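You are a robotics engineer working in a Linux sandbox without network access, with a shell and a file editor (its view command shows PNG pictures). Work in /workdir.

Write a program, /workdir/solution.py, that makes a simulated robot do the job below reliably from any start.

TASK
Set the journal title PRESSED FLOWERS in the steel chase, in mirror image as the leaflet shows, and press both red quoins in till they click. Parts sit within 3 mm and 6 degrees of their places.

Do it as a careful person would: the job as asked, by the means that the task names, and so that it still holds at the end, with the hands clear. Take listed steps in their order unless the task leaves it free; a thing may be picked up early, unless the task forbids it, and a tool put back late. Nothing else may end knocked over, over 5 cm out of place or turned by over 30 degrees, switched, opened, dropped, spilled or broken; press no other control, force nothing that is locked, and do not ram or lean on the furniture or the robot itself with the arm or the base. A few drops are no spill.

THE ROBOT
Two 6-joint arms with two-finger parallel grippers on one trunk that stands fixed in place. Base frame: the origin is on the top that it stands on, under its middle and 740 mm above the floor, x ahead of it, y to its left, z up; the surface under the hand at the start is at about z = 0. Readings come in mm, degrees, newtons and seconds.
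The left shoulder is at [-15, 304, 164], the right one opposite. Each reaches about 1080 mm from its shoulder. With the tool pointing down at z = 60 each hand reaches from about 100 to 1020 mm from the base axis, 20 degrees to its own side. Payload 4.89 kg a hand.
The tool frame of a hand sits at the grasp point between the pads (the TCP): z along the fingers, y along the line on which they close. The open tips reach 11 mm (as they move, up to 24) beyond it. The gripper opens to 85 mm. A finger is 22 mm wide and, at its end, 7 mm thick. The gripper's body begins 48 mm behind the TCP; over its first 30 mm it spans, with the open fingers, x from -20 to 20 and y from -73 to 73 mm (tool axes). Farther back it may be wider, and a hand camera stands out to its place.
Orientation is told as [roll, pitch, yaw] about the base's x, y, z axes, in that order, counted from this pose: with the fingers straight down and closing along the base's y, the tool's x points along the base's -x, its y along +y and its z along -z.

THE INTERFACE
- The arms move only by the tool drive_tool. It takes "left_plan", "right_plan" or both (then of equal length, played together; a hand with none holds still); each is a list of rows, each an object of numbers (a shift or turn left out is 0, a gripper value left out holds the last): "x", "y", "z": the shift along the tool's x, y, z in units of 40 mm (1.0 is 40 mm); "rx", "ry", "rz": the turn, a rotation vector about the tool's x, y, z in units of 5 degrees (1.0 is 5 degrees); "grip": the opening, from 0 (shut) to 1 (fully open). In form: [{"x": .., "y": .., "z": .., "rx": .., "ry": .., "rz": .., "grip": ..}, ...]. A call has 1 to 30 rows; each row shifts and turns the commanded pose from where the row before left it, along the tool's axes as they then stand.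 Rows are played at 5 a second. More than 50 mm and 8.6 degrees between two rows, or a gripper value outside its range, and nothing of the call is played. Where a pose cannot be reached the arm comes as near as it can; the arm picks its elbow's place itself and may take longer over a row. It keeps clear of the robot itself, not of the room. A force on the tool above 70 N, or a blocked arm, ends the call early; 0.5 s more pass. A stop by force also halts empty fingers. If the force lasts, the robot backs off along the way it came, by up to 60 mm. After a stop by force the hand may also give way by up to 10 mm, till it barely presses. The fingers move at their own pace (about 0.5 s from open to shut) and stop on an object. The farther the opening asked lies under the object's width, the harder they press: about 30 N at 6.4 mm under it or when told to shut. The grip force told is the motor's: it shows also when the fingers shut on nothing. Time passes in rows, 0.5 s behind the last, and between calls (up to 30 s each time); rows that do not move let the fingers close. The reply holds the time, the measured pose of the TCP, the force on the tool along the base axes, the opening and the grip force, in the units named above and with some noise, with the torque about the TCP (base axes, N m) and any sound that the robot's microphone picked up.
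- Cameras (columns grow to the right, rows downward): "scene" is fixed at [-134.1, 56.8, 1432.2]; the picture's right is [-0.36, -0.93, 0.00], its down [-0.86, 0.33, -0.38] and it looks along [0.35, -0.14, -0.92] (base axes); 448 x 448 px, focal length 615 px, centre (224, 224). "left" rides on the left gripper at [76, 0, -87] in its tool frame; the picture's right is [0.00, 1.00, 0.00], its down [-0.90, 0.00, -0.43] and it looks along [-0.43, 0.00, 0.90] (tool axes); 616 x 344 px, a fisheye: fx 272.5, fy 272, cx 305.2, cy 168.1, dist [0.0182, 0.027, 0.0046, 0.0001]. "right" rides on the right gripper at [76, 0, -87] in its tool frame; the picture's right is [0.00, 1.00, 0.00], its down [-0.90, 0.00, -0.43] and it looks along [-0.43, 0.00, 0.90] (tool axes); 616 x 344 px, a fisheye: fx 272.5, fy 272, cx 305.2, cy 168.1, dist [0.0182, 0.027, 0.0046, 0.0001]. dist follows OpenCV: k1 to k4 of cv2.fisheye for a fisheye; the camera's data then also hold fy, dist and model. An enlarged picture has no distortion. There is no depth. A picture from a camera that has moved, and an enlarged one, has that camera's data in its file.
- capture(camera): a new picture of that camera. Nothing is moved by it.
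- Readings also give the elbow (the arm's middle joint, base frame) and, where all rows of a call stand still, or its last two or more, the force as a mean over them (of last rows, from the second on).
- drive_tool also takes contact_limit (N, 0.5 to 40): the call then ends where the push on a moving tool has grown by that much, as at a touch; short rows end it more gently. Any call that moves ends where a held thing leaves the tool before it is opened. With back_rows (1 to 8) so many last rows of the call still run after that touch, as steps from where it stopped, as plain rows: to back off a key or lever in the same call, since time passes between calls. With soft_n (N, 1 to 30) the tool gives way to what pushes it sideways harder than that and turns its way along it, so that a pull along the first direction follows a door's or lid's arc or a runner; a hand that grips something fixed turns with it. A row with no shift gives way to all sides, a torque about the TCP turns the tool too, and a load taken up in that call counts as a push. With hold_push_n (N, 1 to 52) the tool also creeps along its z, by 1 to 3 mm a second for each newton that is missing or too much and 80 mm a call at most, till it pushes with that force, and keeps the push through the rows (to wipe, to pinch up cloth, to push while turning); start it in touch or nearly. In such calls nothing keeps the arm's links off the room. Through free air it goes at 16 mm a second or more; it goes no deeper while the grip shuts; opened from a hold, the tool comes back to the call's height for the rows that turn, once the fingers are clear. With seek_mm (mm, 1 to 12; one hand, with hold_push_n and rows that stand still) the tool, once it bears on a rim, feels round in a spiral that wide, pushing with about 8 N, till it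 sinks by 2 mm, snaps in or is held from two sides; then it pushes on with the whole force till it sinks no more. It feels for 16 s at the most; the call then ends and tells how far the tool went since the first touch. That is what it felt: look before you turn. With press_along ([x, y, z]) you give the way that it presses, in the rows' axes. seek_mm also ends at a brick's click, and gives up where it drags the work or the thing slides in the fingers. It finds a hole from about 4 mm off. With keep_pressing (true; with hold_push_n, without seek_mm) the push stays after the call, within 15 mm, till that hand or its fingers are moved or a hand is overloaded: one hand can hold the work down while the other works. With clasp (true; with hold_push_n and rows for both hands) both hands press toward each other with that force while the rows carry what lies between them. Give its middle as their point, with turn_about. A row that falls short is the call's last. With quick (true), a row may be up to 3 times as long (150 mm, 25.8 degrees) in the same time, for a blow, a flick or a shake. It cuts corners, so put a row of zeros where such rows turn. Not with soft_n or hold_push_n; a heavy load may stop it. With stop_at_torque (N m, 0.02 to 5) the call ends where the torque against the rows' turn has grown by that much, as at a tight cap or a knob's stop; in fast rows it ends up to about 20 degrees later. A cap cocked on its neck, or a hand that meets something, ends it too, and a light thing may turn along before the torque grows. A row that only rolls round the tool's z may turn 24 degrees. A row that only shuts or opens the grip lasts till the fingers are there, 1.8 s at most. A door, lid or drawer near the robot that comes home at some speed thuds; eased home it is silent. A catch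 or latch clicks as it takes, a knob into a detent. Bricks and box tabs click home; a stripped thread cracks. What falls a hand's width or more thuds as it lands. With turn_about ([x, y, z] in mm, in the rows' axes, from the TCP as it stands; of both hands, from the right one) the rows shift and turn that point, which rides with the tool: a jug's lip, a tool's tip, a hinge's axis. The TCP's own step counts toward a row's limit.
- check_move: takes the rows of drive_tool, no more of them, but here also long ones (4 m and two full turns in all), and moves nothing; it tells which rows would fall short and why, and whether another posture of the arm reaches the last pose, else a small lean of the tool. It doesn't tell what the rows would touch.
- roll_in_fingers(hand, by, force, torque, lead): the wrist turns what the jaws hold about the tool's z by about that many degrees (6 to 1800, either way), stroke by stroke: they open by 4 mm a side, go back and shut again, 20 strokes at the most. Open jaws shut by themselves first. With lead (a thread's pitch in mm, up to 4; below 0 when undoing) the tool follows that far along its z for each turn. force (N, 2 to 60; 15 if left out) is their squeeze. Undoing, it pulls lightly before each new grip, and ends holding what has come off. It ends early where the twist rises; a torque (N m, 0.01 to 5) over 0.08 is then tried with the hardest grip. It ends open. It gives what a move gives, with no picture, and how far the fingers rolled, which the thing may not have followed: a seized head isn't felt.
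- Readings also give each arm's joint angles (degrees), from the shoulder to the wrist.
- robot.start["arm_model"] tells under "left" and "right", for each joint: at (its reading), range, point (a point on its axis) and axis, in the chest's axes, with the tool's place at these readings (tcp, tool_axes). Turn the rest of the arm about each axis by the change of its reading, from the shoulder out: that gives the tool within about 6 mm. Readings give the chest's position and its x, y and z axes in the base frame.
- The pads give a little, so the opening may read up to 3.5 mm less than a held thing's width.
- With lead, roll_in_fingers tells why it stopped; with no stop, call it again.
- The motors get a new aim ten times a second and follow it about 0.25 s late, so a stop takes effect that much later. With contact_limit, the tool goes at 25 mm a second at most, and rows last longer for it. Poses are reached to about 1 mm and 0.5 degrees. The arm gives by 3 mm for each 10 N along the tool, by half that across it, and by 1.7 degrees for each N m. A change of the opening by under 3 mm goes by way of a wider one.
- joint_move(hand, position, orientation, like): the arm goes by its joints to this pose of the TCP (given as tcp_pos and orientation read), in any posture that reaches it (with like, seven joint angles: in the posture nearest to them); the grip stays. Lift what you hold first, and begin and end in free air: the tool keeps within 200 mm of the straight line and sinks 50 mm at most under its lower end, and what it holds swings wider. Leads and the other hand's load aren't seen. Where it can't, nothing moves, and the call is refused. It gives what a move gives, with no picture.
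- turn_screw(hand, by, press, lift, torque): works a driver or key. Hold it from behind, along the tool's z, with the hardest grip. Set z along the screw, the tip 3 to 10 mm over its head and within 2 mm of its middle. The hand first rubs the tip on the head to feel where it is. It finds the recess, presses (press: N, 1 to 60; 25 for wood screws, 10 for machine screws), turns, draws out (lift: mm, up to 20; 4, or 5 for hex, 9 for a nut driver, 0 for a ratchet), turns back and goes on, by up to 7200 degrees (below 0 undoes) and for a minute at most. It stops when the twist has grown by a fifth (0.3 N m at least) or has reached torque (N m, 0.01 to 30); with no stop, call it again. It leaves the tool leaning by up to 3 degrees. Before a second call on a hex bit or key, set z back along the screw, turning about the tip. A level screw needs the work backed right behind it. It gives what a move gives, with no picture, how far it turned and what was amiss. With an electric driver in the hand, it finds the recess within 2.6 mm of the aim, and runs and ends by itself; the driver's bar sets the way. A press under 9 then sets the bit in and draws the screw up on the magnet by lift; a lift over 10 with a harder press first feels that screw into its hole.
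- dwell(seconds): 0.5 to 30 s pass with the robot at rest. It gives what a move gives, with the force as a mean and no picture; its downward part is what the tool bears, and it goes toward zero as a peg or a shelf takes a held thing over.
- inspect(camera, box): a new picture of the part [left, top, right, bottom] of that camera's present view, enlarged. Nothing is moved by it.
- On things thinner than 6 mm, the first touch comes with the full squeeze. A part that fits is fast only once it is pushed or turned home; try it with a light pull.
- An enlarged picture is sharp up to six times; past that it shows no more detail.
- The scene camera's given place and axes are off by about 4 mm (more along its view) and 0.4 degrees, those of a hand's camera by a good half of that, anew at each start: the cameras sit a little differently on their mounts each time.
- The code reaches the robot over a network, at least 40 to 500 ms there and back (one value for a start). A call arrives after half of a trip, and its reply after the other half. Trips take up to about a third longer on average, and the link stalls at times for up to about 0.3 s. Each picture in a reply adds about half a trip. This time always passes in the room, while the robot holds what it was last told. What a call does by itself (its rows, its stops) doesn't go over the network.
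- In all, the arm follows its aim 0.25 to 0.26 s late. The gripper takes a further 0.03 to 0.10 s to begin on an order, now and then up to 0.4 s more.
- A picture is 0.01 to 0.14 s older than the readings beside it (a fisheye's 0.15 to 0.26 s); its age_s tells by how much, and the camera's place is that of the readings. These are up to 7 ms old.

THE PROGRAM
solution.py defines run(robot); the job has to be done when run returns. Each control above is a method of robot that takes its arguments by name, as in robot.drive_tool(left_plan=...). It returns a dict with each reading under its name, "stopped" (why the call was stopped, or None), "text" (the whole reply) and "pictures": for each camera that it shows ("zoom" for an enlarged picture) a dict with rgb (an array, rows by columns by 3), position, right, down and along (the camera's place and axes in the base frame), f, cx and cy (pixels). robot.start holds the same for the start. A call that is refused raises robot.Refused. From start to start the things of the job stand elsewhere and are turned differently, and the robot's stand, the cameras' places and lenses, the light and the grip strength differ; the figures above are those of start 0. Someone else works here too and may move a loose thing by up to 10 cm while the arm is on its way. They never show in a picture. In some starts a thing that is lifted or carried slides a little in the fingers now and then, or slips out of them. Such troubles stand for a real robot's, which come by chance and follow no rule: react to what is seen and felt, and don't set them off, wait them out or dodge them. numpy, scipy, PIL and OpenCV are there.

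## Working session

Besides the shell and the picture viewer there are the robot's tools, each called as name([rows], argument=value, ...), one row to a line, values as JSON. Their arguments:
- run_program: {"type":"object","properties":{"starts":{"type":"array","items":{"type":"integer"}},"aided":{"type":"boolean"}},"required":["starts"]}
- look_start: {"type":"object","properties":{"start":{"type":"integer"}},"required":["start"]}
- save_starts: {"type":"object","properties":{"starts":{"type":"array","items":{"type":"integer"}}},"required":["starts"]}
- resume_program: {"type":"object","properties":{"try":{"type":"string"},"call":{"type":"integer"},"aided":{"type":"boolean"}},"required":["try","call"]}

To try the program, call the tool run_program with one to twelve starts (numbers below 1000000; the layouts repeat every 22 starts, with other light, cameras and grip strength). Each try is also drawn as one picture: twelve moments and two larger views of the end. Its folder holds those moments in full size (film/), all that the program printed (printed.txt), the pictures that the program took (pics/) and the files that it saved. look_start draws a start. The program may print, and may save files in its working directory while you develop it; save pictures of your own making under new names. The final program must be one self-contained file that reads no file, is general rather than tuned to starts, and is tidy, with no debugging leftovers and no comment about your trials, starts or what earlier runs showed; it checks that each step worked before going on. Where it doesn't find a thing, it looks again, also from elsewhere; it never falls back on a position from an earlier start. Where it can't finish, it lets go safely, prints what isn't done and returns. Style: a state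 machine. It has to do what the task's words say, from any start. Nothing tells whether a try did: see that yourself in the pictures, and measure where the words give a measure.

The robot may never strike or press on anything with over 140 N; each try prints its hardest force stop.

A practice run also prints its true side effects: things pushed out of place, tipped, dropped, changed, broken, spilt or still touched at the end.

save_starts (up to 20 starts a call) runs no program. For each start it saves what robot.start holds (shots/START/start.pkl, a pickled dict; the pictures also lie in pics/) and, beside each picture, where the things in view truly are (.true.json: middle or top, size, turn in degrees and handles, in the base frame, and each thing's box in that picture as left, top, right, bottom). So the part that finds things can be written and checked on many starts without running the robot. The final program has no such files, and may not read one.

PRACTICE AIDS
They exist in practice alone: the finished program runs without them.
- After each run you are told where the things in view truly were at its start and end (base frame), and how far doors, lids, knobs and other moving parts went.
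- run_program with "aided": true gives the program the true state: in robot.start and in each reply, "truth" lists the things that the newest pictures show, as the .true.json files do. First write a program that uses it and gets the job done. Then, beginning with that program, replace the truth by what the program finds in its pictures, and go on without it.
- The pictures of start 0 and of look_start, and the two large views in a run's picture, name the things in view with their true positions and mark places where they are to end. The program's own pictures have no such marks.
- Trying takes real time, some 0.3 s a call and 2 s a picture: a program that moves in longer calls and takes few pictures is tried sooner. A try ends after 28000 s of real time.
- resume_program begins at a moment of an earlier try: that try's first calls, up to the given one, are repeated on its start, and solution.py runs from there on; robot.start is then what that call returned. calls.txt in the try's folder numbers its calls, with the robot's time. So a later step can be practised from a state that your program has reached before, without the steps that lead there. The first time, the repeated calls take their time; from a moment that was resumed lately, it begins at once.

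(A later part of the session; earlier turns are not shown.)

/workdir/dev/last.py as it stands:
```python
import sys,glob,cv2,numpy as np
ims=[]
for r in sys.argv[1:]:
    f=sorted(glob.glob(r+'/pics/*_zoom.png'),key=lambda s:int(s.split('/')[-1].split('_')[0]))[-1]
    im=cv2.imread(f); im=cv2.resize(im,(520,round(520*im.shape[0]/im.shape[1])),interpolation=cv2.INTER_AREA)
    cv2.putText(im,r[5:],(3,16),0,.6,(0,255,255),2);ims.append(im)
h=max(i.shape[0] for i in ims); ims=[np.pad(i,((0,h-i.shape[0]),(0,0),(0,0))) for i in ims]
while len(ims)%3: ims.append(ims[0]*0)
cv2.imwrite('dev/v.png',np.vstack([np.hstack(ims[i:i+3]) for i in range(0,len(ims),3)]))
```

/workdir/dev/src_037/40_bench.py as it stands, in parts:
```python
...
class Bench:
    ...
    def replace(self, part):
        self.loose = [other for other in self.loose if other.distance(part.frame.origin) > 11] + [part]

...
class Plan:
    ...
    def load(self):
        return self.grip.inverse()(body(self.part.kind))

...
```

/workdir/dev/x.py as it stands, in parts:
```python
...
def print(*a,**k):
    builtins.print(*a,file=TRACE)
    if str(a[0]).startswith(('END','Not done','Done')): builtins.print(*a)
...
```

View /workdir/dev/v.png

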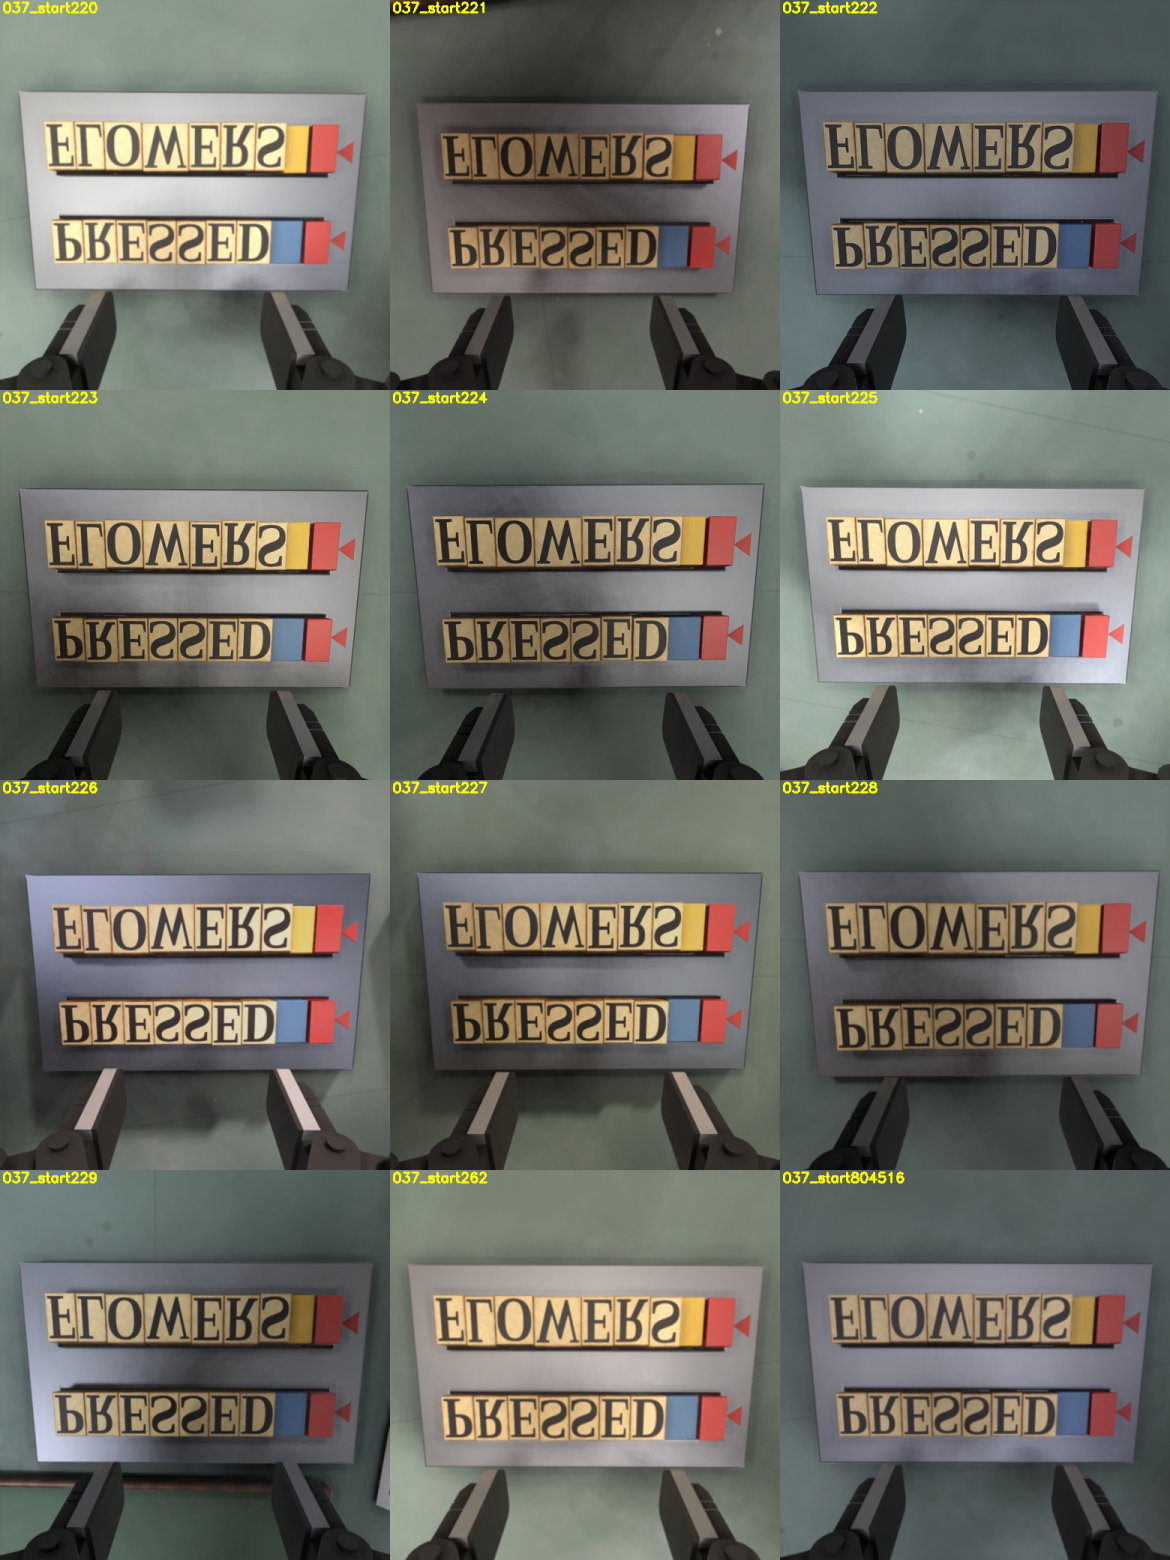

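run_program(starts=[318,319,320,321,322,323,324,325,326,327,329,612345])

```text
start 318: the program ran to its end; ended at 874 s after 563 calls; force stops 0; side effects: none; picture: runs/038_start318/film.png
truly, at the start (base frame, mm): steel chase middle [259.0, 46.0, 7.0], turned -91.0 degrees; letter p block middle [42.0, 220.0, 12.0], turned -98.0 degrees; letter r block middle [149.0, -37.0, 12.0], turned -61.0 degrees; letter e block middle [147.0, 174.0, 12.0], turned 44.0 degrees; letter s block middle [285.0, -372.0, 12.0], turned 115.0 degrees; letter s block middle [394.0, -77.0, 12.0], turned -157.0 degrees; letter e block middle [387.0, 213.0, 12.0], turned -25.0 degrees; letter d block middle [366.0, -4.0, 12.0], turned -176.0 degrees; wide spacer block middle [269.0, -83.0, 10.0], turned 27.0 degrees; letter f block middle [49.0, 160.0, 12.0], turned -152.0 degrees; letter l block middle [315.0, 279.0, 18.0], turned 97.0 degrees; letter o block middle [394.0, 370.0, 12.0], turned 0.0 degrees; letter w block middle [233.0, -215.0, 18.0], turned 145.0 degrees; letter e block middle [301.0, 375.0, 18.0], turned -91.0 degrees; letter r block middle [89.0, 87.0, 12.0], turned -73.0 degrees; letter s block middle [324.0, -133.0, 18.0], turned 170.0 degrees
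truly, at the end (base frame, mm): steel chase middle [259.0, 46.0, 7.0], turned -91.0 degrees; letter p block middle [283.0, -22.0, 16.0], turned -91.0 degrees; letter r block middle [284.0, -5.0, 16.0], turned -91.0 degrees; letter e block middle [284.0, 13.0, 16.0], turned -91.0 degrees; letter s block middle [235.0, 87.0, 16.0], turned -91.0 degrees; letter s block middle [284.0, 45.0, 16.0], turned -91.0 degrees; letter e block middle [284.0, 61.0, 16.0], turned -91.0 degrees; letter d block middle [285.0, 79.0, 16.0], turned -91.0 degrees; wide spacer block middle [285.0, 98.0, 14.0], turned 89.0 degrees; letter f block middle [233.0, -22.0, 16.0], turned -91.0 degrees; letter l block middle [233.0, -7.0, 16.0], turned -91.0 degrees; letter o block middle [234.0, 10.0, 16.0], turned 89.0 degrees; letter w block middle [234.0, 32.0, 16.0], turned -91.0 degrees; letter e block middle [234.0, 52.0, 16.0], turned -91.0 degrees; letter r block middle [234.0, 70.0, 16.0], turned -91.0 degrees; letter s block middle [284.0, 29.0, 16.0], turned -91.0 degrees
Done.

start 319: the program ran to its end; ended at 710 s after 563 calls; force stops 0; side effects: none; picture: runs/038_start319/film.png
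truly, at the start (base frame, mm): steel chase middle [300.0, 10.0, 7.0], turned -90.0 degrees; letter p block middle [441.0, 98.0, 12.0], turned -150.0 degrees; letter r block middle [431.0, -204.0, 12.0], turned -27.0 degrees; letter e block middle [406.0, -78.0, 12.0], turned 140.0 degrees; letter s block middle [320.0, -152.0, 12.0], turned 95.0 degrees; letter s block middle [351.0, -412.0, 12.0], turned 130.0 degrees; letter e block middle [225.0, 291.0, 18.0], turned 88.0 degrees; letter d block middle [445.0, 156.0, 12.0], turned -175.0 degrees; wide spacer block middle [237.0, -131.0, 10.0], turned 176.0 degrees; letter f block middle [407.0, 30.0, 12.0], turned -45.0 degrees; letter l block middle [207.0, 72.0, 12.0], turned -10.0 degrees; letter o block middle [374.0, 133.0, 12.0], turned 47.0 degrees; letter w block middle [257.0, -222.0, 18.0], turned -60.0 degrees; letter e block middle [442.0, 232.0, 12.0], turned 152.0 degrees; letter r block middle [151.0, 22.0, 12.0], turned 72.0 degrees; letter s block middle [448.0, -268.0, 12.0], turned -125.0 degrees
truly, at the end (base frame, mm): steel chase middle [300.0, 10.0, 7.0], turned -90.0 degrees; letter p block middle [325.0, -58.0, 16.0], turned -90.0 degrees; letter r block middle [325.0, -40.0, 16.0], turned -90.0 degrees; letter e block middle [325.0, -23.0, 16.0], turned -90.0 degrees; letter s block middle [324.0, 9.0, 16.0], turned -90.0 degrees; letter s block middle [275.0, 50.0, 16.0], turned -90.0 degrees; letter e block middle [275.0, 16.0, 16.0], turned -90.0 degrees; letter d block middle [324.0, 43.0, 16.0], turned -90.0 degrees; wide spacer block middle [324.0, 62.0, 14.0], turned 90.0 degrees; letter f block middle [275.0, -59.0, 16.0], turned -90.0 degrees; letter l block middle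 [275.0, -44.0, 16.0], turned -90.0 degrees; letter o block middle [275.0, -26.0, 16.0], turned 90.0 degrees; letter w block middle [275.0, -5.0, 16.0], turned -90.0 degrees; letter e block middle [324.0, 25.0, 16.0], turned -90.0 degrees; letter r block middle [275.0, 33.0, 16.0], turned -90.0 degrees; letter s block middle [325.0, -7.0, 16.0], turned -90.0 degrees
Done.

start 320: the program ran to its end; ended at 729 s after 594 calls; force stops 0; side effects: none; picture: runs/038_start320/film.png
truly, at the start (base frame, mm): steel chase middle [268.0, 55.0, 7.0], turned -4.0 degrees; letter p block middle [338.0, 248.0, 18.0], turned -117.0 degrees; letter r block middle [224.0, -115.0, 12.0], turned -58.0 degrees; letter e block middle [333.0, 390.0, 12.0], turned -65.0 degrees; letter s block middle [316.0, -108.0, 12.0], turned 99.0 degrees; letter s block middle [248.0, -199.0, 18.0], turned 33.0 degrees; letter e block middle [265.0, 297.0, 18.0], turned 135.0 degrees; letter d block middle [237.0, 191.0, 18.0], turned -13.0 degrees; wide spacer block middle [204.0, -304.0, 16.0], turned 61.0 degrees; letter f block middle [128.0, 223.0, 12.0], turned 170.0 degrees; letter l block middle [421.0, 37.0, 12.0], turned -68.0 degrees; letter o block middle [135.0, 2.0, 12.0], turned 57.0 degrees; letter w block middle [450.0, -257.0, 12.0], turned -7.0 degrees; letter e block middle [410.0, -41.0, 12.0], turned -14.0 degrees; letter r block middle [195.0, -77.0, 12.0], turned -67.0 degrees; letter s block middle [239.0, -51.0, 12.0], turned -111.0 degrees
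truly, at the end (base frame, mm): steel chase middle [268.0, 54.0, 7.0], turned -4.0 degrees; letter p block middle [337.0, 74.0, 16.0], turned -4.0 degrees; letter r block middle [243.0, 31.0, 16.0], turned -4.0 degrees; letter e block middle [303.0, 77.0, 16.0], turned -4.0 degrees; letter s block middle [270.0, 80.0, 16.0], turned -4.0 degrees; letter s block middle [226.0, 32.0, 16.0], turned -4.0 degrees; letter e block middle [260.0, 29.0, 16.0], turned -4.0 degrees; letter d block middle [236.0, 82.0, 16.0], turned -5.0 degrees; wide spacer block middle [218.0, 83.0, 14.0], turned -5.0 degrees; letter f block middle [335.0, 24.0, 16.0], turned -4.0 degrees; letter l block middle [319.0, 25.0, 16.0], turned -4.0 degrees; letter o block middle [302.0, 27.0, 16.0], turned -4.0 degrees; letter w block middle [280.0, 28.0, 16.0], turned -4.0 degrees; letter e block middle [254.0, 81.0, 16.0], turned -4.0 degrees; letter r block middle [320.0, 76.0, 16.0], turned -4.0 degrees; letter s block middle [286.0, 78.0, 16.0], turned -4.0 degrees
Done.

start 321: the program ran to its end; ended at 706 s after 568 calls; force stops 0; side effects: none; picture: runs/038_start321/film.png
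truly, at the start (base frame, mm): steel chase middle [301.0, -88.0, 7.0], turned 96.0 degrees; letter p block middle [432.0, 192.0, 12.0], turned 35.0 degrees; letter r block middle [226.0, -366.0, 18.0], turned -41.0 degrees; letter e block middle [279.0, 294.0, 12.0], turned 95.0 degrees; letter s block middle [317.0, -499.0, 12.0], turned 0.0 degrees; letter s block middle [365.0, -352.0, 18.0], turned -150.0 degrees; letter e block middle [100.0, 65.0, 12.0], turned -60.0 degrees; letter d block middle [190.0, 12.0, 12.0], turned -66.0 degrees; wide spacer block middle [198.0, -35.0, 10.0], turned -161.0 degrees; letter f block middle [296.0, 67.0, 18.0], turned -1.0 degrees; letter l block middle [227.0, 70.0, 18.0], turned -107.0 degrees; letter o block middle [117.0, 157.0, 12.0], turned -35.0 degrees; letter w block middle [261.0, -421.0, 18.0], turned -5.0 degrees; letter e block middle [356.0, 308.0, 12.0], turned 8.0 degrees; letter r block middle [294.0, 219.0, 18.0], turned -43.0 degrees; letter s block middle [443.0, -382.0, 12.0], turned -27.0 degrees
truly, at the end (base frame, mm): steel chase middle [301.0, -89.0, 7.0], turned 97.0 degrees; letter p block middle [269.0, -25.0, 16.0], turned 97.0 degrees; letter r block middle [329.0, -110.0, 16.0], turned 97.0 degrees; letter e block middle [273.0, -60.0, 16.0], turned 97.0 degrees; letter s block middle [331.0, -127.0, 16.0], turned 97.0 degrees; letter s block middle [277.0, -92.0, 16.0], turned 97.0 degrees; letter e block middle [327.0, -93.0, 16.0], turned 97.0 degrees; letter d block middle [281.0, -125.0, 16.0], turned 97.0 degrees; wide spacer block middle [283.0, -144.0, 14.0], turned -83.0 degrees; letter f block middle [318.0, -19.0, 16.0], turned 97.0 degrees; letter l block middle [320.0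, -34.0, 16.0], turned 97.0 degrees; letter o block middle [322.0, -51.0, 16.0], turned -83.0 degrees; letter w block middle [324.0, -72.0, 16.0], turned 97.0 degrees; letter e block middle [278.0, -108.0, 16.0], turned 97.0 degrees; letter r block middle [271.0, -43.0, 16.0], turned 97.0 degrees; letter s block middle [275.0, -76.0, 16.0], turned 97.0 degrees
Done.

start 322: the program ran to its end; ended at 680 s after 560 calls; force stops 0; side effects: none; picture: runs/038_start322/film.png
truly, at the start (base frame, mm): steel chase middle [264.0, 63.0, 7.0], turned -89.0 degrees; letter p block middle [420.0, 363.0, 12.0], turned -95.0 degrees; letter r block middle [435.0, -285.0, 12.0], turned 111.0 degrees; letter e block middle [356.0, 118.0, 12.0], turned -70.0 degrees; letter s block middle [133.0, -37.0, 12.0], turned 171.0 degrees; letter s block middle [100.0, -150.0, 12.0], turned -105.0 degrees; letter e block middle [210.0, 245.0, 18.0], turned -173.0 degrees; letter d block middle [208.0, 187.0, 12.0], turned 3.0 degrees; wide spacer block middle [367.0, -17.0, 10.0], turned -57.0 degrees; letter f block middle [390.0, 173.0, 12.0], turned -150.0 degrees; letter l block middle [142.0, 125.0, 12.0], turned 116.0 degrees; letter o block middle [287.0, 366.0, 18.0], turned 180.0 degrees; letter w block middle [386.0, 74.0, 12.0], turned -51.0 degrees; letter e block middle [176.0, -21.0, 12.0], turned -13.0 degrees; letter r block middle [332.0, 264.0, 18.0], turned 31.0 degrees; letter s block middle [224.0, -142.0, 18.0], turned -173.0 degrees
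truly, at the end (base frame, mm): steel chase middle [264.0, 64.0, 7.0], turned -89.0 degrees; letter p block middle [290.0, -4.0, 16.0], turned -89.0 degrees; letter r block middle [239.0, 87.0, 16.0], turned -89.0 degrees; letter e block middle [289.0, 31.0, 16.0], turned -89.0 degrees; letter s block middle [239.0, 104.0, 16.0], turned -90.0 degrees; letter s block middle [289.0, 47.0, 16.0], turned -89.0 degrees; letter e block middle [239.0, 70.0, 16.0], turned -89.0 degrees; letter d block middle [288.0, 98.0, 16.0], turned -90.0 degrees; wide spacer block middle [289.0, 116.0, 14.0], turned -90.0 degrees; letter f block middle [241.0, -5.0, 16.0], turned -90.0 degrees; letter l block middle [240.0, 10.0, 16.0], turned -90.0 degrees; letter o block middle [240.0, 27.0, 16.0], turned -90.0 degrees; letter w block middle [239.0, 49.0, 16.0], turned -90.0 degrees; letter e block middle [289.0, 80.0, 16.0], turned -89.0 degrees; letter r block middle [290.0, 14.0, 16.0], turned -89.0 degrees; letter s block middle [289.0, 63.0, 16.0], turned -89.0 degrees
Done.

start 323: the program ran to its end; ended at 777 s after 595 calls; force stops 0; side effects: none; picture: runs/038_start323/film.png
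truly, at the start (base frame, mm): steel chase middle [329.0, 77.0, 7.0], turned -78.0 degrees; letter p block middle [299.0, 223.0, 12.0], turned 109.0 degrees; letter r block middle [170.0, -41.0, 12.0], turned -52.0 degrees; letter e block middle [269.0, 321.0, 18.0], turned 17.0 degrees; letter s block middle [114.0, 208.0, 12.0], turned -155.0 degrees; letter s block middle [221.0, -219.0, 18.0], turned -140.0 degrees; letter e block middle [219.0, 44.0, 12.0], turned 160.0 degrees; letter d block middle [189.0, 189.0, 12.0], turned -155.0 degrees; wide spacer block middle [449.0, 69.0, 10.0], turned 26.0 degrees; letter f block middle [282.0, 277.0, 18.0], turned 154.0 degrees; letter l block middle [379.0, 277.0, 18.0], turned -48.0 degrees; letter o block middle [413.0, 463.0, 12.0], turned 172.0 degrees; letter w block middle [92.0, -140.0, 12.0], turned -169.0 degrees; letter e block middle [69.0, 259.0, 12.0], turned 84.0 degrees; letter r block middle [435.0, 175.0, 12.0], turned 173.0 degrees; letter s block middle [265.0, -128.0, 18.0], turned -38.0 degrees
truly, at the end (base frame, mm): steel chase middle [329.0, 77.0, 7.0], turned -78.0 degrees; letter p block middle [367.0, 15.0, 16.0], turned -78.0 degrees; letter r block middle [364.0, 33.0, 16.0], turned -78.0 degrees; letter e block middle [304.0, 78.0, 16.0], turned -78.0 degrees; letter s block middle [296.0, 111.0, 16.0], turned -78.0 degrees; letter s block middle [354.0, 81.0, 16.0], turned -78.0 degrees; letter e block middle [360.0, 49.0, 16.0], turned -78.0 degrees; letter d block middle [347.0, 115.0, 16.0], turned -78.0 degrees; wide spacer block middle [343.0, 133.0, 14.0], turned 102.0 degrees; letter f block middle [319.0, 5.0, 16.0], turned -78.0 degrees; letter l block middle [316.0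, 20.0, 16.0], turned -78.0 degrees; letter o block middle [312.0, 37.0, 16.0], turned 102.0 degrees; letter w block middle [308.0, 58.0, 16.0], turned -78.0 degrees; letter e block middle [351.0, 97.0, 16.0], turned -78.0 degrees; letter r block middle [300.0, 95.0, 16.0], turned -78.0 degrees; letter s block middle [357.0, 65.0, 16.0], turned -78.0 degrees
Done.

start 324: the program ran to its end; ended at 897 s after 589 calls; force stops 0; side effects: none; picture: runs/038_start324/film.png
truly, at the start (base frame, mm): steel chase middle [199.0, 13.0, 7.0], turned 126.0 degrees; letter p block middle [395.0, 160.0, 12.0], turned -109.0 degrees; letter r block middle [74.0, -204.0, 12.0], turned 17.0 degrees; letter e block middle [313.0, 169.0, 12.0], turned -75.0 degrees; letter s block middle [335.0, 121.0, 12.0], turned 74.0 degrees; letter s block middle [292.0, -404.0, 12.0], turned -129.0 degrees; letter e block middle [117.0, 181.0, 12.0], turned 79.0 degrees; letter d block middle [364.0, 32.0, 12.0], turned 58.0 degrees; wide spacer block middle [351.0, -72.0, 10.0], turned 77.0 degrees; letter f block middle [425.0, -39.0, 12.0], turned -161.0 degrees; letter l block middle [403.0, 335.0, 18.0], turned -32.0 degrees; letter o block middle [181.0, 163.0, 12.0], turned 108.0 degrees; letter w block middle [234.0, -167.0, 18.0], turned 80.0 degrees; letter e block middle [427.0, 13.0, 12.0], turned 119.0 degrees; letter r block middle [438.0, 146.0, 12.0], turned 165.0 degrees; letter s block middle [434.0, 76.0, 12.0], turned 172.0 degrees
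truly, at the end (base frame, mm): steel chase middle [226.0, 14.0, 7.0], turned 124.0 degrees; letter p block middle [167.0, 56.0, 16.0], turned 124.0 degrees; letter r block middle [259.0, 9.0, 16.0], turned 125.0 degrees; letter e block middle [214.0, -13.0, 16.0], turned 124.0 degrees; letter s block middle [196.0, 14.0, 16.0], turned 124.0 degrees; letter s block middle [269.0, -6.0, 16.0], turned 125.0 degrees; letter e block middle [250.0, 23.0, 16.0], turned 125.0 degrees; letter d block middle [224.0, -27.0, 16.0], turned 124.0 degrees; wide spacer block middle [235.0, -43.0, 14.0], turned 124.0 degrees; letter f block middle [208.0, 85.0, 16.0], turned 124.0 degrees; letter l block middle [216.0, 72.0, 16.0], turned 124.0 degrees; letter o block middle [226.0, 58.0, 16.0], turned 124.0 degrees; letter w block middle [238.0, 40.0, 16.0], turned 125.0 degrees; letter e block middle [187.0, 27.0, 16.0], turned 124.0 degrees; letter r block middle [177.0, 42.0, 16.0], turned 124.0 degrees; letter s block middle [204.0, 0.0, 16.0], turned 124.0 degrees
Done.

start 325: the program ran to its end; ended at 962 s after 601 calls; force stops 0; side effects: none; picture: runs/038_start325/film.png
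truly, at the start (base frame, mm): steel chase middle [333.0, -90.0, 7.0], turned 88.0 degrees; letter p block middle [438.0, 79.0, 12.0], turned 112.0 degrees; letter r block middle [214.0, -516.0, 12.0], turned 94.0 degrees; letter e block middle [450.0, 21.0, 12.0], turned 34.0 degrees; letter s block middle [442.0, -42.0, 12.0], turned -24.0 degrees; letter s block middle [440.0, -465.0, 12.0], turned 134.0 degrees; letter e block middle [126.0, -48.0, 12.0], turned 178.0 degrees; letter d block middle [329.0, 107.0, 18.0], turned 57.0 degrees; wide spacer block middle [202.0, -203.0, 10.0], turned -90.0 degrees; letter f block middle [154.0, -202.0, 12.0], turned -6.0 degrees; letter l block middle [159.0, 238.0, 12.0], turned -129.0 degrees; letter o block middle [170.0, -90.0, 12.0], turned -31.0 degrees; letter w block middle [441.0, -231.0, 12.0], turned 90.0 degrees; letter e block middle [400.0, 314.0, 12.0], turned -154.0 degrees; letter r block middle [226.0, -108.0, 12.0], turned 5.0 degrees; letter s block middle [436.0, -170.0, 12.0], turned 170.0 degrees
truly, at the end (base frame, mm): steel chase middle [333.0, -90.0, 7.0], turned 87.0 degrees; letter p block middle [311.0, -21.0, 16.0], turned 87.0 degrees; letter r block middle [357.0, -115.0, 16.0], turned 87.0 degrees; letter e block middle [308.0, -105.0, 16.0], turned 87.0 degrees; letter s block middle [356.0, -132.0, 16.0], turned 87.0 degrees; letter s block middle [309.0, -72.0, 16.0], turned 87.0 degrees; letter e block middle [358.0, -97.0, 16.0], turned 87.0 degrees; letter d block middle [306.0, -123.0, 16.0], turned 87.0 degrees; wide spacer block middle [306.0, -141.0, 14.0], turned -93.0 degrees; letter f block middle [361.0, -23.0, 16.0], turned 87.0 degrees; letter l block middle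 [361.0, -38.0, 16.0], turned 87.0 degrees; letter o block middle [360.0, -55.0, 16.0], turned -93.0 degrees; letter w block middle [359.0, -77.0, 16.0], turned 87.0 degrees; letter e block middle [310.0, -56.0, 16.0], turned 87.0 degrees; letter r block middle [311.0, -39.0, 16.0], turned 87.0 degrees; letter s block middle [308.0, -88.0, 16.0], turned 87.0 degrees
Done.

start 326: the program ran to its end; ended at 747 s after 620 calls; force stops 0; side effects: none; picture: runs/038_start326/film.png
truly, at the start (base frame, mm): steel chase middle [289.0, -8.0, 7.0], turned -91.0 degrees; letter p block middle [152.0, 133.0, 12.0], turned 112.0 degrees; letter r block middle [449.0, -47.0, 12.0], turned 174.0 degrees; letter e block middle [440.0, 176.0, 12.0], turned -40.0 degrees; letter s block middle [182.0, 12.0, 12.0], turned -27.0 degrees; letter s block middle [367.0, -237.0, 18.0], turned -90.0 degrees; letter e block middle [386.0, 68.0, 12.0], turned -42.0 degrees; letter d block middle [345.0, 181.0, 18.0], turned 79.0 degrees; wide spacer block middle [221.0, -430.0, 10.0], turned -99.0 degrees; letter f block middle [438.0, 61.0, 12.0], turned -165.0 degrees; letter l block middle [284.0, 242.0, 18.0], turned -14.0 degrees; letter o block middle [351.0, 121.0, 12.0], turned 16.0 degrees; letter w block middle [381.0, -111.0, 12.0], turned 142.0 degrees; letter e block middle [210.0, 281.0, 18.0], turned -52.0 degrees; letter r block middle [68.0, 171.0, 12.0], turned -138.0 degrees; letter s block middle [136.0, -172.0, 12.0], turned 100.0 degrees
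truly, at the end (base frame, mm): steel chase middle [288.0, -8.0, 7.0], turned -91.0 degrees; letter p block middle [312.0, -76.0, 16.0], turned -91.0 degrees; letter r block middle [264.0, 15.0, 16.0], turned -91.0 degrees; letter e block middle [313.0, -41.0, 16.0], turned -91.0 degrees; letter s block middle [313.0, -25.0, 16.0], turned -91.0 degrees; letter s block middle [314.0, -9.0, 16.0], turned -91.0 degrees; letter e block middle [314.0, 7.0, 16.0], turned -91.0 degrees; letter d block middle [314.0, 25.0, 16.0], turned -91.0 degrees; wide spacer block middle [314.0, 44.0, 14.0], turned -91.0 degrees; letter f block middle [263.0, -76.0, 16.0], turned -91.0 degrees; letter l block middle [263.0, -61.0, 16.0], turned -91.0 degrees; letter o block middle [263.0, -44.0, 16.0], turned 89.0 degrees; letter w block middle [263.0, -22.0, 16.0], turned -91.0 degrees; letter e block middle [264.0, -2.0, 16.0], turned -91.0 degrees; letter r block middle [312.0, -59.0, 16.0], turned -91.0 degrees; letter s block middle [264.0, 32.0, 16.0], turned -91.0 degrees
Done.

start 327: the program ran to its end; ended at 901 s after 549 calls; force stops 0; side effects: none; picture: runs/038_start327/film.png
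truly, at the start (base frame, mm): steel chase middle [300.0, 10.0, 7.0], turned -90.0 degrees; letter p block middle [419.0, 70.0, 12.0], turned -4.0 degrees; letter r block middle [85.0, -162.0, 12.0], turned -62.0 degrees; letter e block middle [345.0, 201.0, 18.0], turned -91.0 degrees; letter s block middle [406.0, -28.0, 12.0], turned -89.0 degrees; letter s block middle [386.0, -79.0, 12.0], turned -53.0 degrees; letter e block middle [420.0, 406.0, 12.0], turned -132.0 degrees; letter d block middle [123.0, 266.0, 12.0], turned 175.0 degrees; wide spacer block middle [241.0, -329.0, 16.0], turned -8.0 degrees; letter f block middle [291.0, -123.0, 12.0], turned -163.0 degrees; letter l block middle [368.0, 410.0, 12.0], turned 76.0 degrees; letter o block middle [415.0, 11.0, 12.0], turned 163.0 degrees; letter w block middle [212.0, -238.0, 18.0], turned -51.0 degrees; letter e block middle [216.0, -126.0, 12.0], turned 22.0 degrees; letter r block middle [387.0, 223.0, 18.0], turned 24.0 degrees; letter s block middle [331.0, -184.0, 18.0], turned 44.0 degrees
truly, at the end (base frame, mm): steel chase middle [300.0, 10.0, 7.0], turned -90.0 degrees; letter p block middle [325.0, -58.0, 16.0], turned -90.0 degrees; letter r block middle [274.0, 33.0, 16.0], turned -90.0 degrees; letter e block middle [325.0, -23.0, 16.0], turned -90.0 degrees; letter s block middle [325.0, -7.0, 16.0], turned -90.0 degrees; letter s block middle [325.0, 9.0, 16.0], turned -90.0 degrees; letter e block middle [325.0, 25.0, 16.0], turned -90.0 degrees; letter d block middle [324.0, 43.0, 16.0], turned -90.0 degrees; wide spacer block middle [324.0, 62.0, 14.0], turned 90.0 degrees; letter f block middle [275.0, -59.0, 16.0], turned -90.0 degrees; letter l block middle [275.0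, -44.0, 16.0], turned -90.0 degrees; letter o block middle [275.0, -26.0, 16.0], turned 90.0 degrees; letter w block middle [275.0, -5.0, 16.0], turned -90.0 degrees; letter e block middle [274.0, 16.0, 16.0], turned -90.0 degrees; letter r block middle [325.0, -41.0, 16.0], turned -90.0 degrees; letter s block middle [275.0, 50.0, 16.0], turned -90.0 degrees
Done.

start 329: the program ran to its end; ended at 936 s after 628 calls; force stops 0; side effects: none; picture: runs/038_start329/film.png
truly, at the start (base frame, mm): steel chase middle [232.0, 56.0, 7.0], turned 23.0 degrees; letter p block middle [207.0, 199.0, 12.0], turned 174.0 degrees; letter r block middle [140.0, -192.0, 12.0], turned 29.0 degrees; letter e block middle [441.0, 199.0, 12.0], turned 105.0 degrees; letter s block middle [128.0, -99.0, 12.0], turned -136.0 degrees; letter s block middle [417.0, 10.0, 12.0], turned 87.0 degrees; letter e block middle [447.0, 271.0, 12.0], turned 140.0 degrees; letter d block middle [284.0, 477.0, 12.0], turned -97.0 degrees; wide spacer block middle [502.0, -146.0, 10.0], turned 43.0 degrees; letter f block middle [393.0, 177.0, 12.0], turned -137.0 degrees; letter l block middle [124.0, 238.0, 12.0], turned -92.0 degrees; letter o block middle [407.0, 127.0, 12.0], turned -4.0 degrees; letter w block middle [214.0, -299.0, 12.0], turned -61.0 degrees; letter e block middle [251.0, 192.0, 12.0], turned 118.0 degrees; letter r block middle [461.0, 411.0, 12.0], turned -75.0 degrees; letter s block middle [409.0, 51.0, 12.0], turned 127.0 degrees
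truly, at the end (base frame, mm): steel chase middle [232.0, 53.0, 7.0], turned 23.0 degrees; letter p block middle [284.0, 102.0, 16.0], turned 23.0 degrees; letter r block middle [220.0, 21.0, 16.0], turned 23.0 degrees; letter e block middle [208.0, 69.0, 16.0], turned 23.0 degrees; letter s block middle [205.0, 13.0, 16.0], turned 23.0 degrees; letter s block middle [222.0, 76.0, 16.0], turned 23.0 degrees; letter e block middle [252.0, 88.0, 16.0], turned 23.0 degrees; letter d block middle [191.0, 63.0, 16.0], turned 23.0 degrees; wide spacer block middle [174.0, 55.0, 14.0], turned -157.0 degrees; letter f block middle [304.0, 57.0, 16.0], turned 23.0 degrees; letter l block middle [290.0, 51.0, 16.0], turned 23.0 degrees; letter o block middle [275.0, 44.0, 16.0], turned 23.0 degrees; letter w block middle [255.0, 36.0, 16.0], turned 23.0 degrees; letter e block middle [236.0, 28.0, 16.0], turned 23.0 degrees; letter r block middle [268.0, 96.0, 16.0], turned 23.0 degrees; letter s block middle [237.0, 82.0, 16.0], turned 23.0 degrees
Done.

start 612345: the program ran to its end; ended at 725 s after 544 calls; force stops 0; side effects: none; picture: runs/038_start612345/film.png
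truly, at the start (base frame, mm): steel chase middle [300.0, 10.0, 7.0], turned -90.0 degrees; letter p block middle [419.0, 70.0, 12.0], turned -4.0 degrees; letter e block middle [345.0, 201.0, 18.0], turned -91.0 degrees; letter s block middle [406.0, -28.0, 12.0], turned -89.0 degrees; letter s block middle [386.0, -79.0, 12.0], turned -53.0 degrees; letter e block middle [420.0, 406.0, 12.0], turned -132.0 degrees; letter d block middle [123.0, 266.0, 12.0], turned 175.0 degrees; wide spacer block middle [241.0, -329.0, 16.0], turned -8.0 degrees; letter f block middle [291.0, -123.0, 12.0], turned -163.0 degrees; letter l block middle [368.0, 410.0, 12.0], turned 76.0 degrees; letter o block middle [415.0, 11.0, 12.0], turned 163.0 degrees; letter w block middle [212.0, -238.0, 18.0], turned -51.0 degrees; letter e block middle [216.0, -126.0, 12.0], turned 22.0 degrees; letter r block middle [387.0, 223.0, 18.0], turned 24.0 degrees; letter s block middle [331.0, -184.0, 18.0], turned 44.0 degrees; narrow spacer block middle [376.0, -370.0, 10.0], turned 115.0 degrees
truly, at the end (base frame, mm): steel chase middle [300.0, 10.0, 7.0], turned -90.0 degrees; letter p block middle [325.0, -58.0, 16.0], turned -90.0 degrees; letter r block middle [275.0, 33.0, 16.0], turned -90.0 degrees; letter e block middle [324.0, -23.0, 16.0], turned -90.0 degrees; letter s block middle [325.0, -7.0, 16.0], turned -90.0 degrees; letter s block middle [325.0, 9.0, 16.0], turned -90.0 degrees; letter e block middle [325.0, 25.0, 16.0], turned -90.0 degrees; letter d block middle [324.0, 43.0, 16.0], turned -90.0 degrees; wide spacer block middle [325.0, 62.0, 14.0], turned 90.0 degrees; letter f block middle [275.0, -59.0, 16.0], turned -90.0 degrees; letter l block middle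 [275.0, -43.0, 16.0], turned -90.0 degrees; letter o block middle [275.0, -26.0, 16.0], turned 90.0 degrees; letter w block middle [275.0, -4.0, 16.0], turned -90.0 degrees; letter e block middle [275.0, 16.0, 16.0], turned -90.0 degrees; letter r block middle [325.0, -40.0, 16.0], turned -90.0 degrees; letter s block middle [275.0, 50.0, 16.0], turned -90.0 degrees
Done.
```

```bash
cd /workdir && cat > dev/seq.py <<'E'
import sys,glob,json,numpy as np
num=lambda s:int(s.split('/')[-1].split('_')[0])
for r in sys.argv[1:]:
    out=''
    for f in sorted(glob.glob(r+'/pics/*_zoom.json'),key=num)[16:]:
        p=json.load(open(f)); F=p['f']; z=p['position'][2]
        out+= 'S' if z>250 else 't' if F<440 else 'R' if F<560 and z>175 else 'h' if F>1250 else 'm'
    out=out.replace('httm','.')
    print(r[5:],out)
E
python3 - <<'E'
import glob,json
num=lambda s:int(s.split('/')[-1].split('_')[0])
print([(num(f),round(json.load(open(f))['f']),round(json.load(open(f))['position'][2])) for f in sorted(glob.glob('/workdir/runs/035_start240/pics/*_zoom.json'),key=num) if 275<num(f)<360 or num(f)>860])
E
python3 dev/seq.py runs/035_start240 runs/037_* runs/038_*
```

```text
[(277, 1331, 164), (284, 894, 165), (288, 1032, 129), (291, 754, 134), (296, 1030, 131), (300, 751, 135), (305, 890, 165), (313, 1343, 166), (314, 365, 166), (317, 464, 301), (321, 1343, 165), (322, 365, 165), (331, 365, 167), (332, 1131, 167), (335, 884, 170), (345, 1343, 166), (346, 365, 167), (354, 365, 167), (355, 1131, 167), (358, 927, 169), (862, 1405, 165), (863, 365, 165), (873, 365, 163), (874, 1153, 163), (877, 497, 197)]
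035_start240 mhthththmmmmmmhthththmmmmmmhthththmmmmmmhtS.m.m.m.m.m.m.mm.m.m.m.m.m.m.m.mmhmmmm.Rmmhmmmm.mmmmmm.R
037_start220 mhmm.m.m.m.m.m.mSm.mm.m.m.m.m..m.mmhmm.SSSSSSSmhmm.mm.Rmm.mm.R
037_start221 mhmm.m.m.m.m.m.m.mm.m.m.m.mhmm.m.mhmm.mhmm.mmmm.Rmm.mm.R
037_start222 mmmmmmhmm.m.m.m.m.m.m.mm.m.m.m.m.mhmm.m.mhmm.mm.Rmm.mm.R
037_start223 m.m.m.m.m.m.m.mm.mhmm.m.mhmm.m.mhmm.m.mhmm.mm.Rmm.mm.R
037_start224 mhmm.m.m..m.m.mSm.m.mm.m.mmm.m.mhmm.m.mhmm.m.mmhmmmm.Rmm.mm.R
037_start225 m.m.m.m.m.m.m.mm.m.mmm.m.m..m.m.mhmm.mm.Rmm.mmhmmmm.R
037_start226 ttm.m.mSm.m.m.m.m.mm.m.m.m.m.m.mhmm.mm.mm.Rmm.mmhmmmm.R
037_start227 m.m.m.m.m.m.m.mm.mhmm.m.m.m.m.m.mhmm.mm.Rmm.mmhmmmm.R
037_start228 m.m.m.mSm.m.m.m.mm.m.mhmm.m.m.mmhmm.m.mmmmmmmmmmmmmm.mm.Rmm.mmhmmmm.R
037_start229 m.m.m.m.mhmm.m.m.mm.m.mhmm.mSm..m.mhmm.m.mhmm.mmhmmmm.Rmm.mmhmmmm.R
037_start262 m.m.m.m.m.m.m.mm.m.m.m.m.m.m.m.mmhmmmm.Rmmhmmmm.mmmmmm.R
037_start804516 m.m.m.m.m.m.m.mm.m.m.m.m.m.m.m.mmmmmmhmmmm.Rmmhmmmm.mmmmmm.R
038_start318 m.m.m.m.m.m.m.mm.m.m.m.m.m.mhmm.mhmm.mmhmmmm.Rmm.mmSmm.R
038_start319 m.m.m.m.m.m.m.mm.m.m.m.mm.mhmm.mhmm.m.mm.Rmm.mm..R
038_start320 m.m.m.m.m.m.m.mmhmmmm.mhmm.m.mhmm.m.m.m.m.mm.Rmm.mmmmmmmmmm.R
038_start321 m.m.m.m.m.m.m.mm.m.m.m.mSmhmm.mhmm.mhmm.m.mmhmmmm.Rmm.mm.R
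038_start322 m.m.m.m.m.m.m.mm.m.mmm.m.m.m.m.mhmm.mm.Rmm.mm.R
038_start323 m.m.m.m.m.mhmm.m.mm.m.m.m.m.mhmm.m.mhmm.mm.Rmm.mmhmmmm.R
038_start324 ttttm.m.m.m.m.m.m.mm.m.mhmm.m.m.m.m.mhmm.mmhmmmm.Rmm.mm.R
038_start325 m.m.m.m.m.m.m.mm.mhmm.mhmm.m.m.mhmm.mhmm.m.mmhmmmm.Rmm.mm.R
038_start326 m.m.m.m.m.m.m.mmhmmmm.m.m.m.m.mhmm.m.m.mm.Rmm.mmhmmmm.R
038_start327 m.m.m.m.m.m.mhmm.mmhmmmm.m.m.m.m.m.m.m.mm.Rmm.mm.R
038_start329 m.m.m.m.m.m.mhmm.mmhmmmm.m.mhmm.m.mhmm.m.mm.m.Smm.Rmm.Rmm.mmhthmmmm.R
038_start612345 m.m.m.m.m.m.mhmm.mmhmmmm.m.m.m.m.m.m.m.mm.Rmm.mm.R
```

```bash
cd /workdir && python3 dev/last.py runs/038_* && python3 -c "
import cv2;im=cv2.imread('dev/v.png');cv2.imwrite('dev/v.png',cv2.resize(im,None,fx=.7,fy=.7,interpolation=cv2.INTER_AREA))"; cat > dev/anom.py <<'E'
import sys,glob,json,cv2,numpy as np
num=lambda s:int(s.split('/')[-1].split('_')[0])
rows=[];w=156
for r in sys.argv[1:]:
    F=sorted(glob.glob(r+'/pics/*_zoom.json'),key=num)[16:]
    S=[json.load(open(f))['position'][2]>250 for f in F]
    for i in range(1,len(F)):
        if S[i] and not S[i-1]:
            ims=[]
            for f in F[i-4:i+6]:
                im=cv2.resize(cv2.imread(f[:-5]+'.png'),(w,w),interpolation=cv2.INTER_AREA); cv2.putText(im,f'{r[14:]}:{num(f)}',(2,11),0,.4,(0,255,255),1); ims.append(im)
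            while len(ims)<10: ims.append(ims[0]*0)
            rows.append(np.hstack(ims))
cv2.imwrite('dev/v2.png',np.vstack(rows))
E
python3 dev/anom.py runs/037_* runs/038_*
```

```text
(no output)
```

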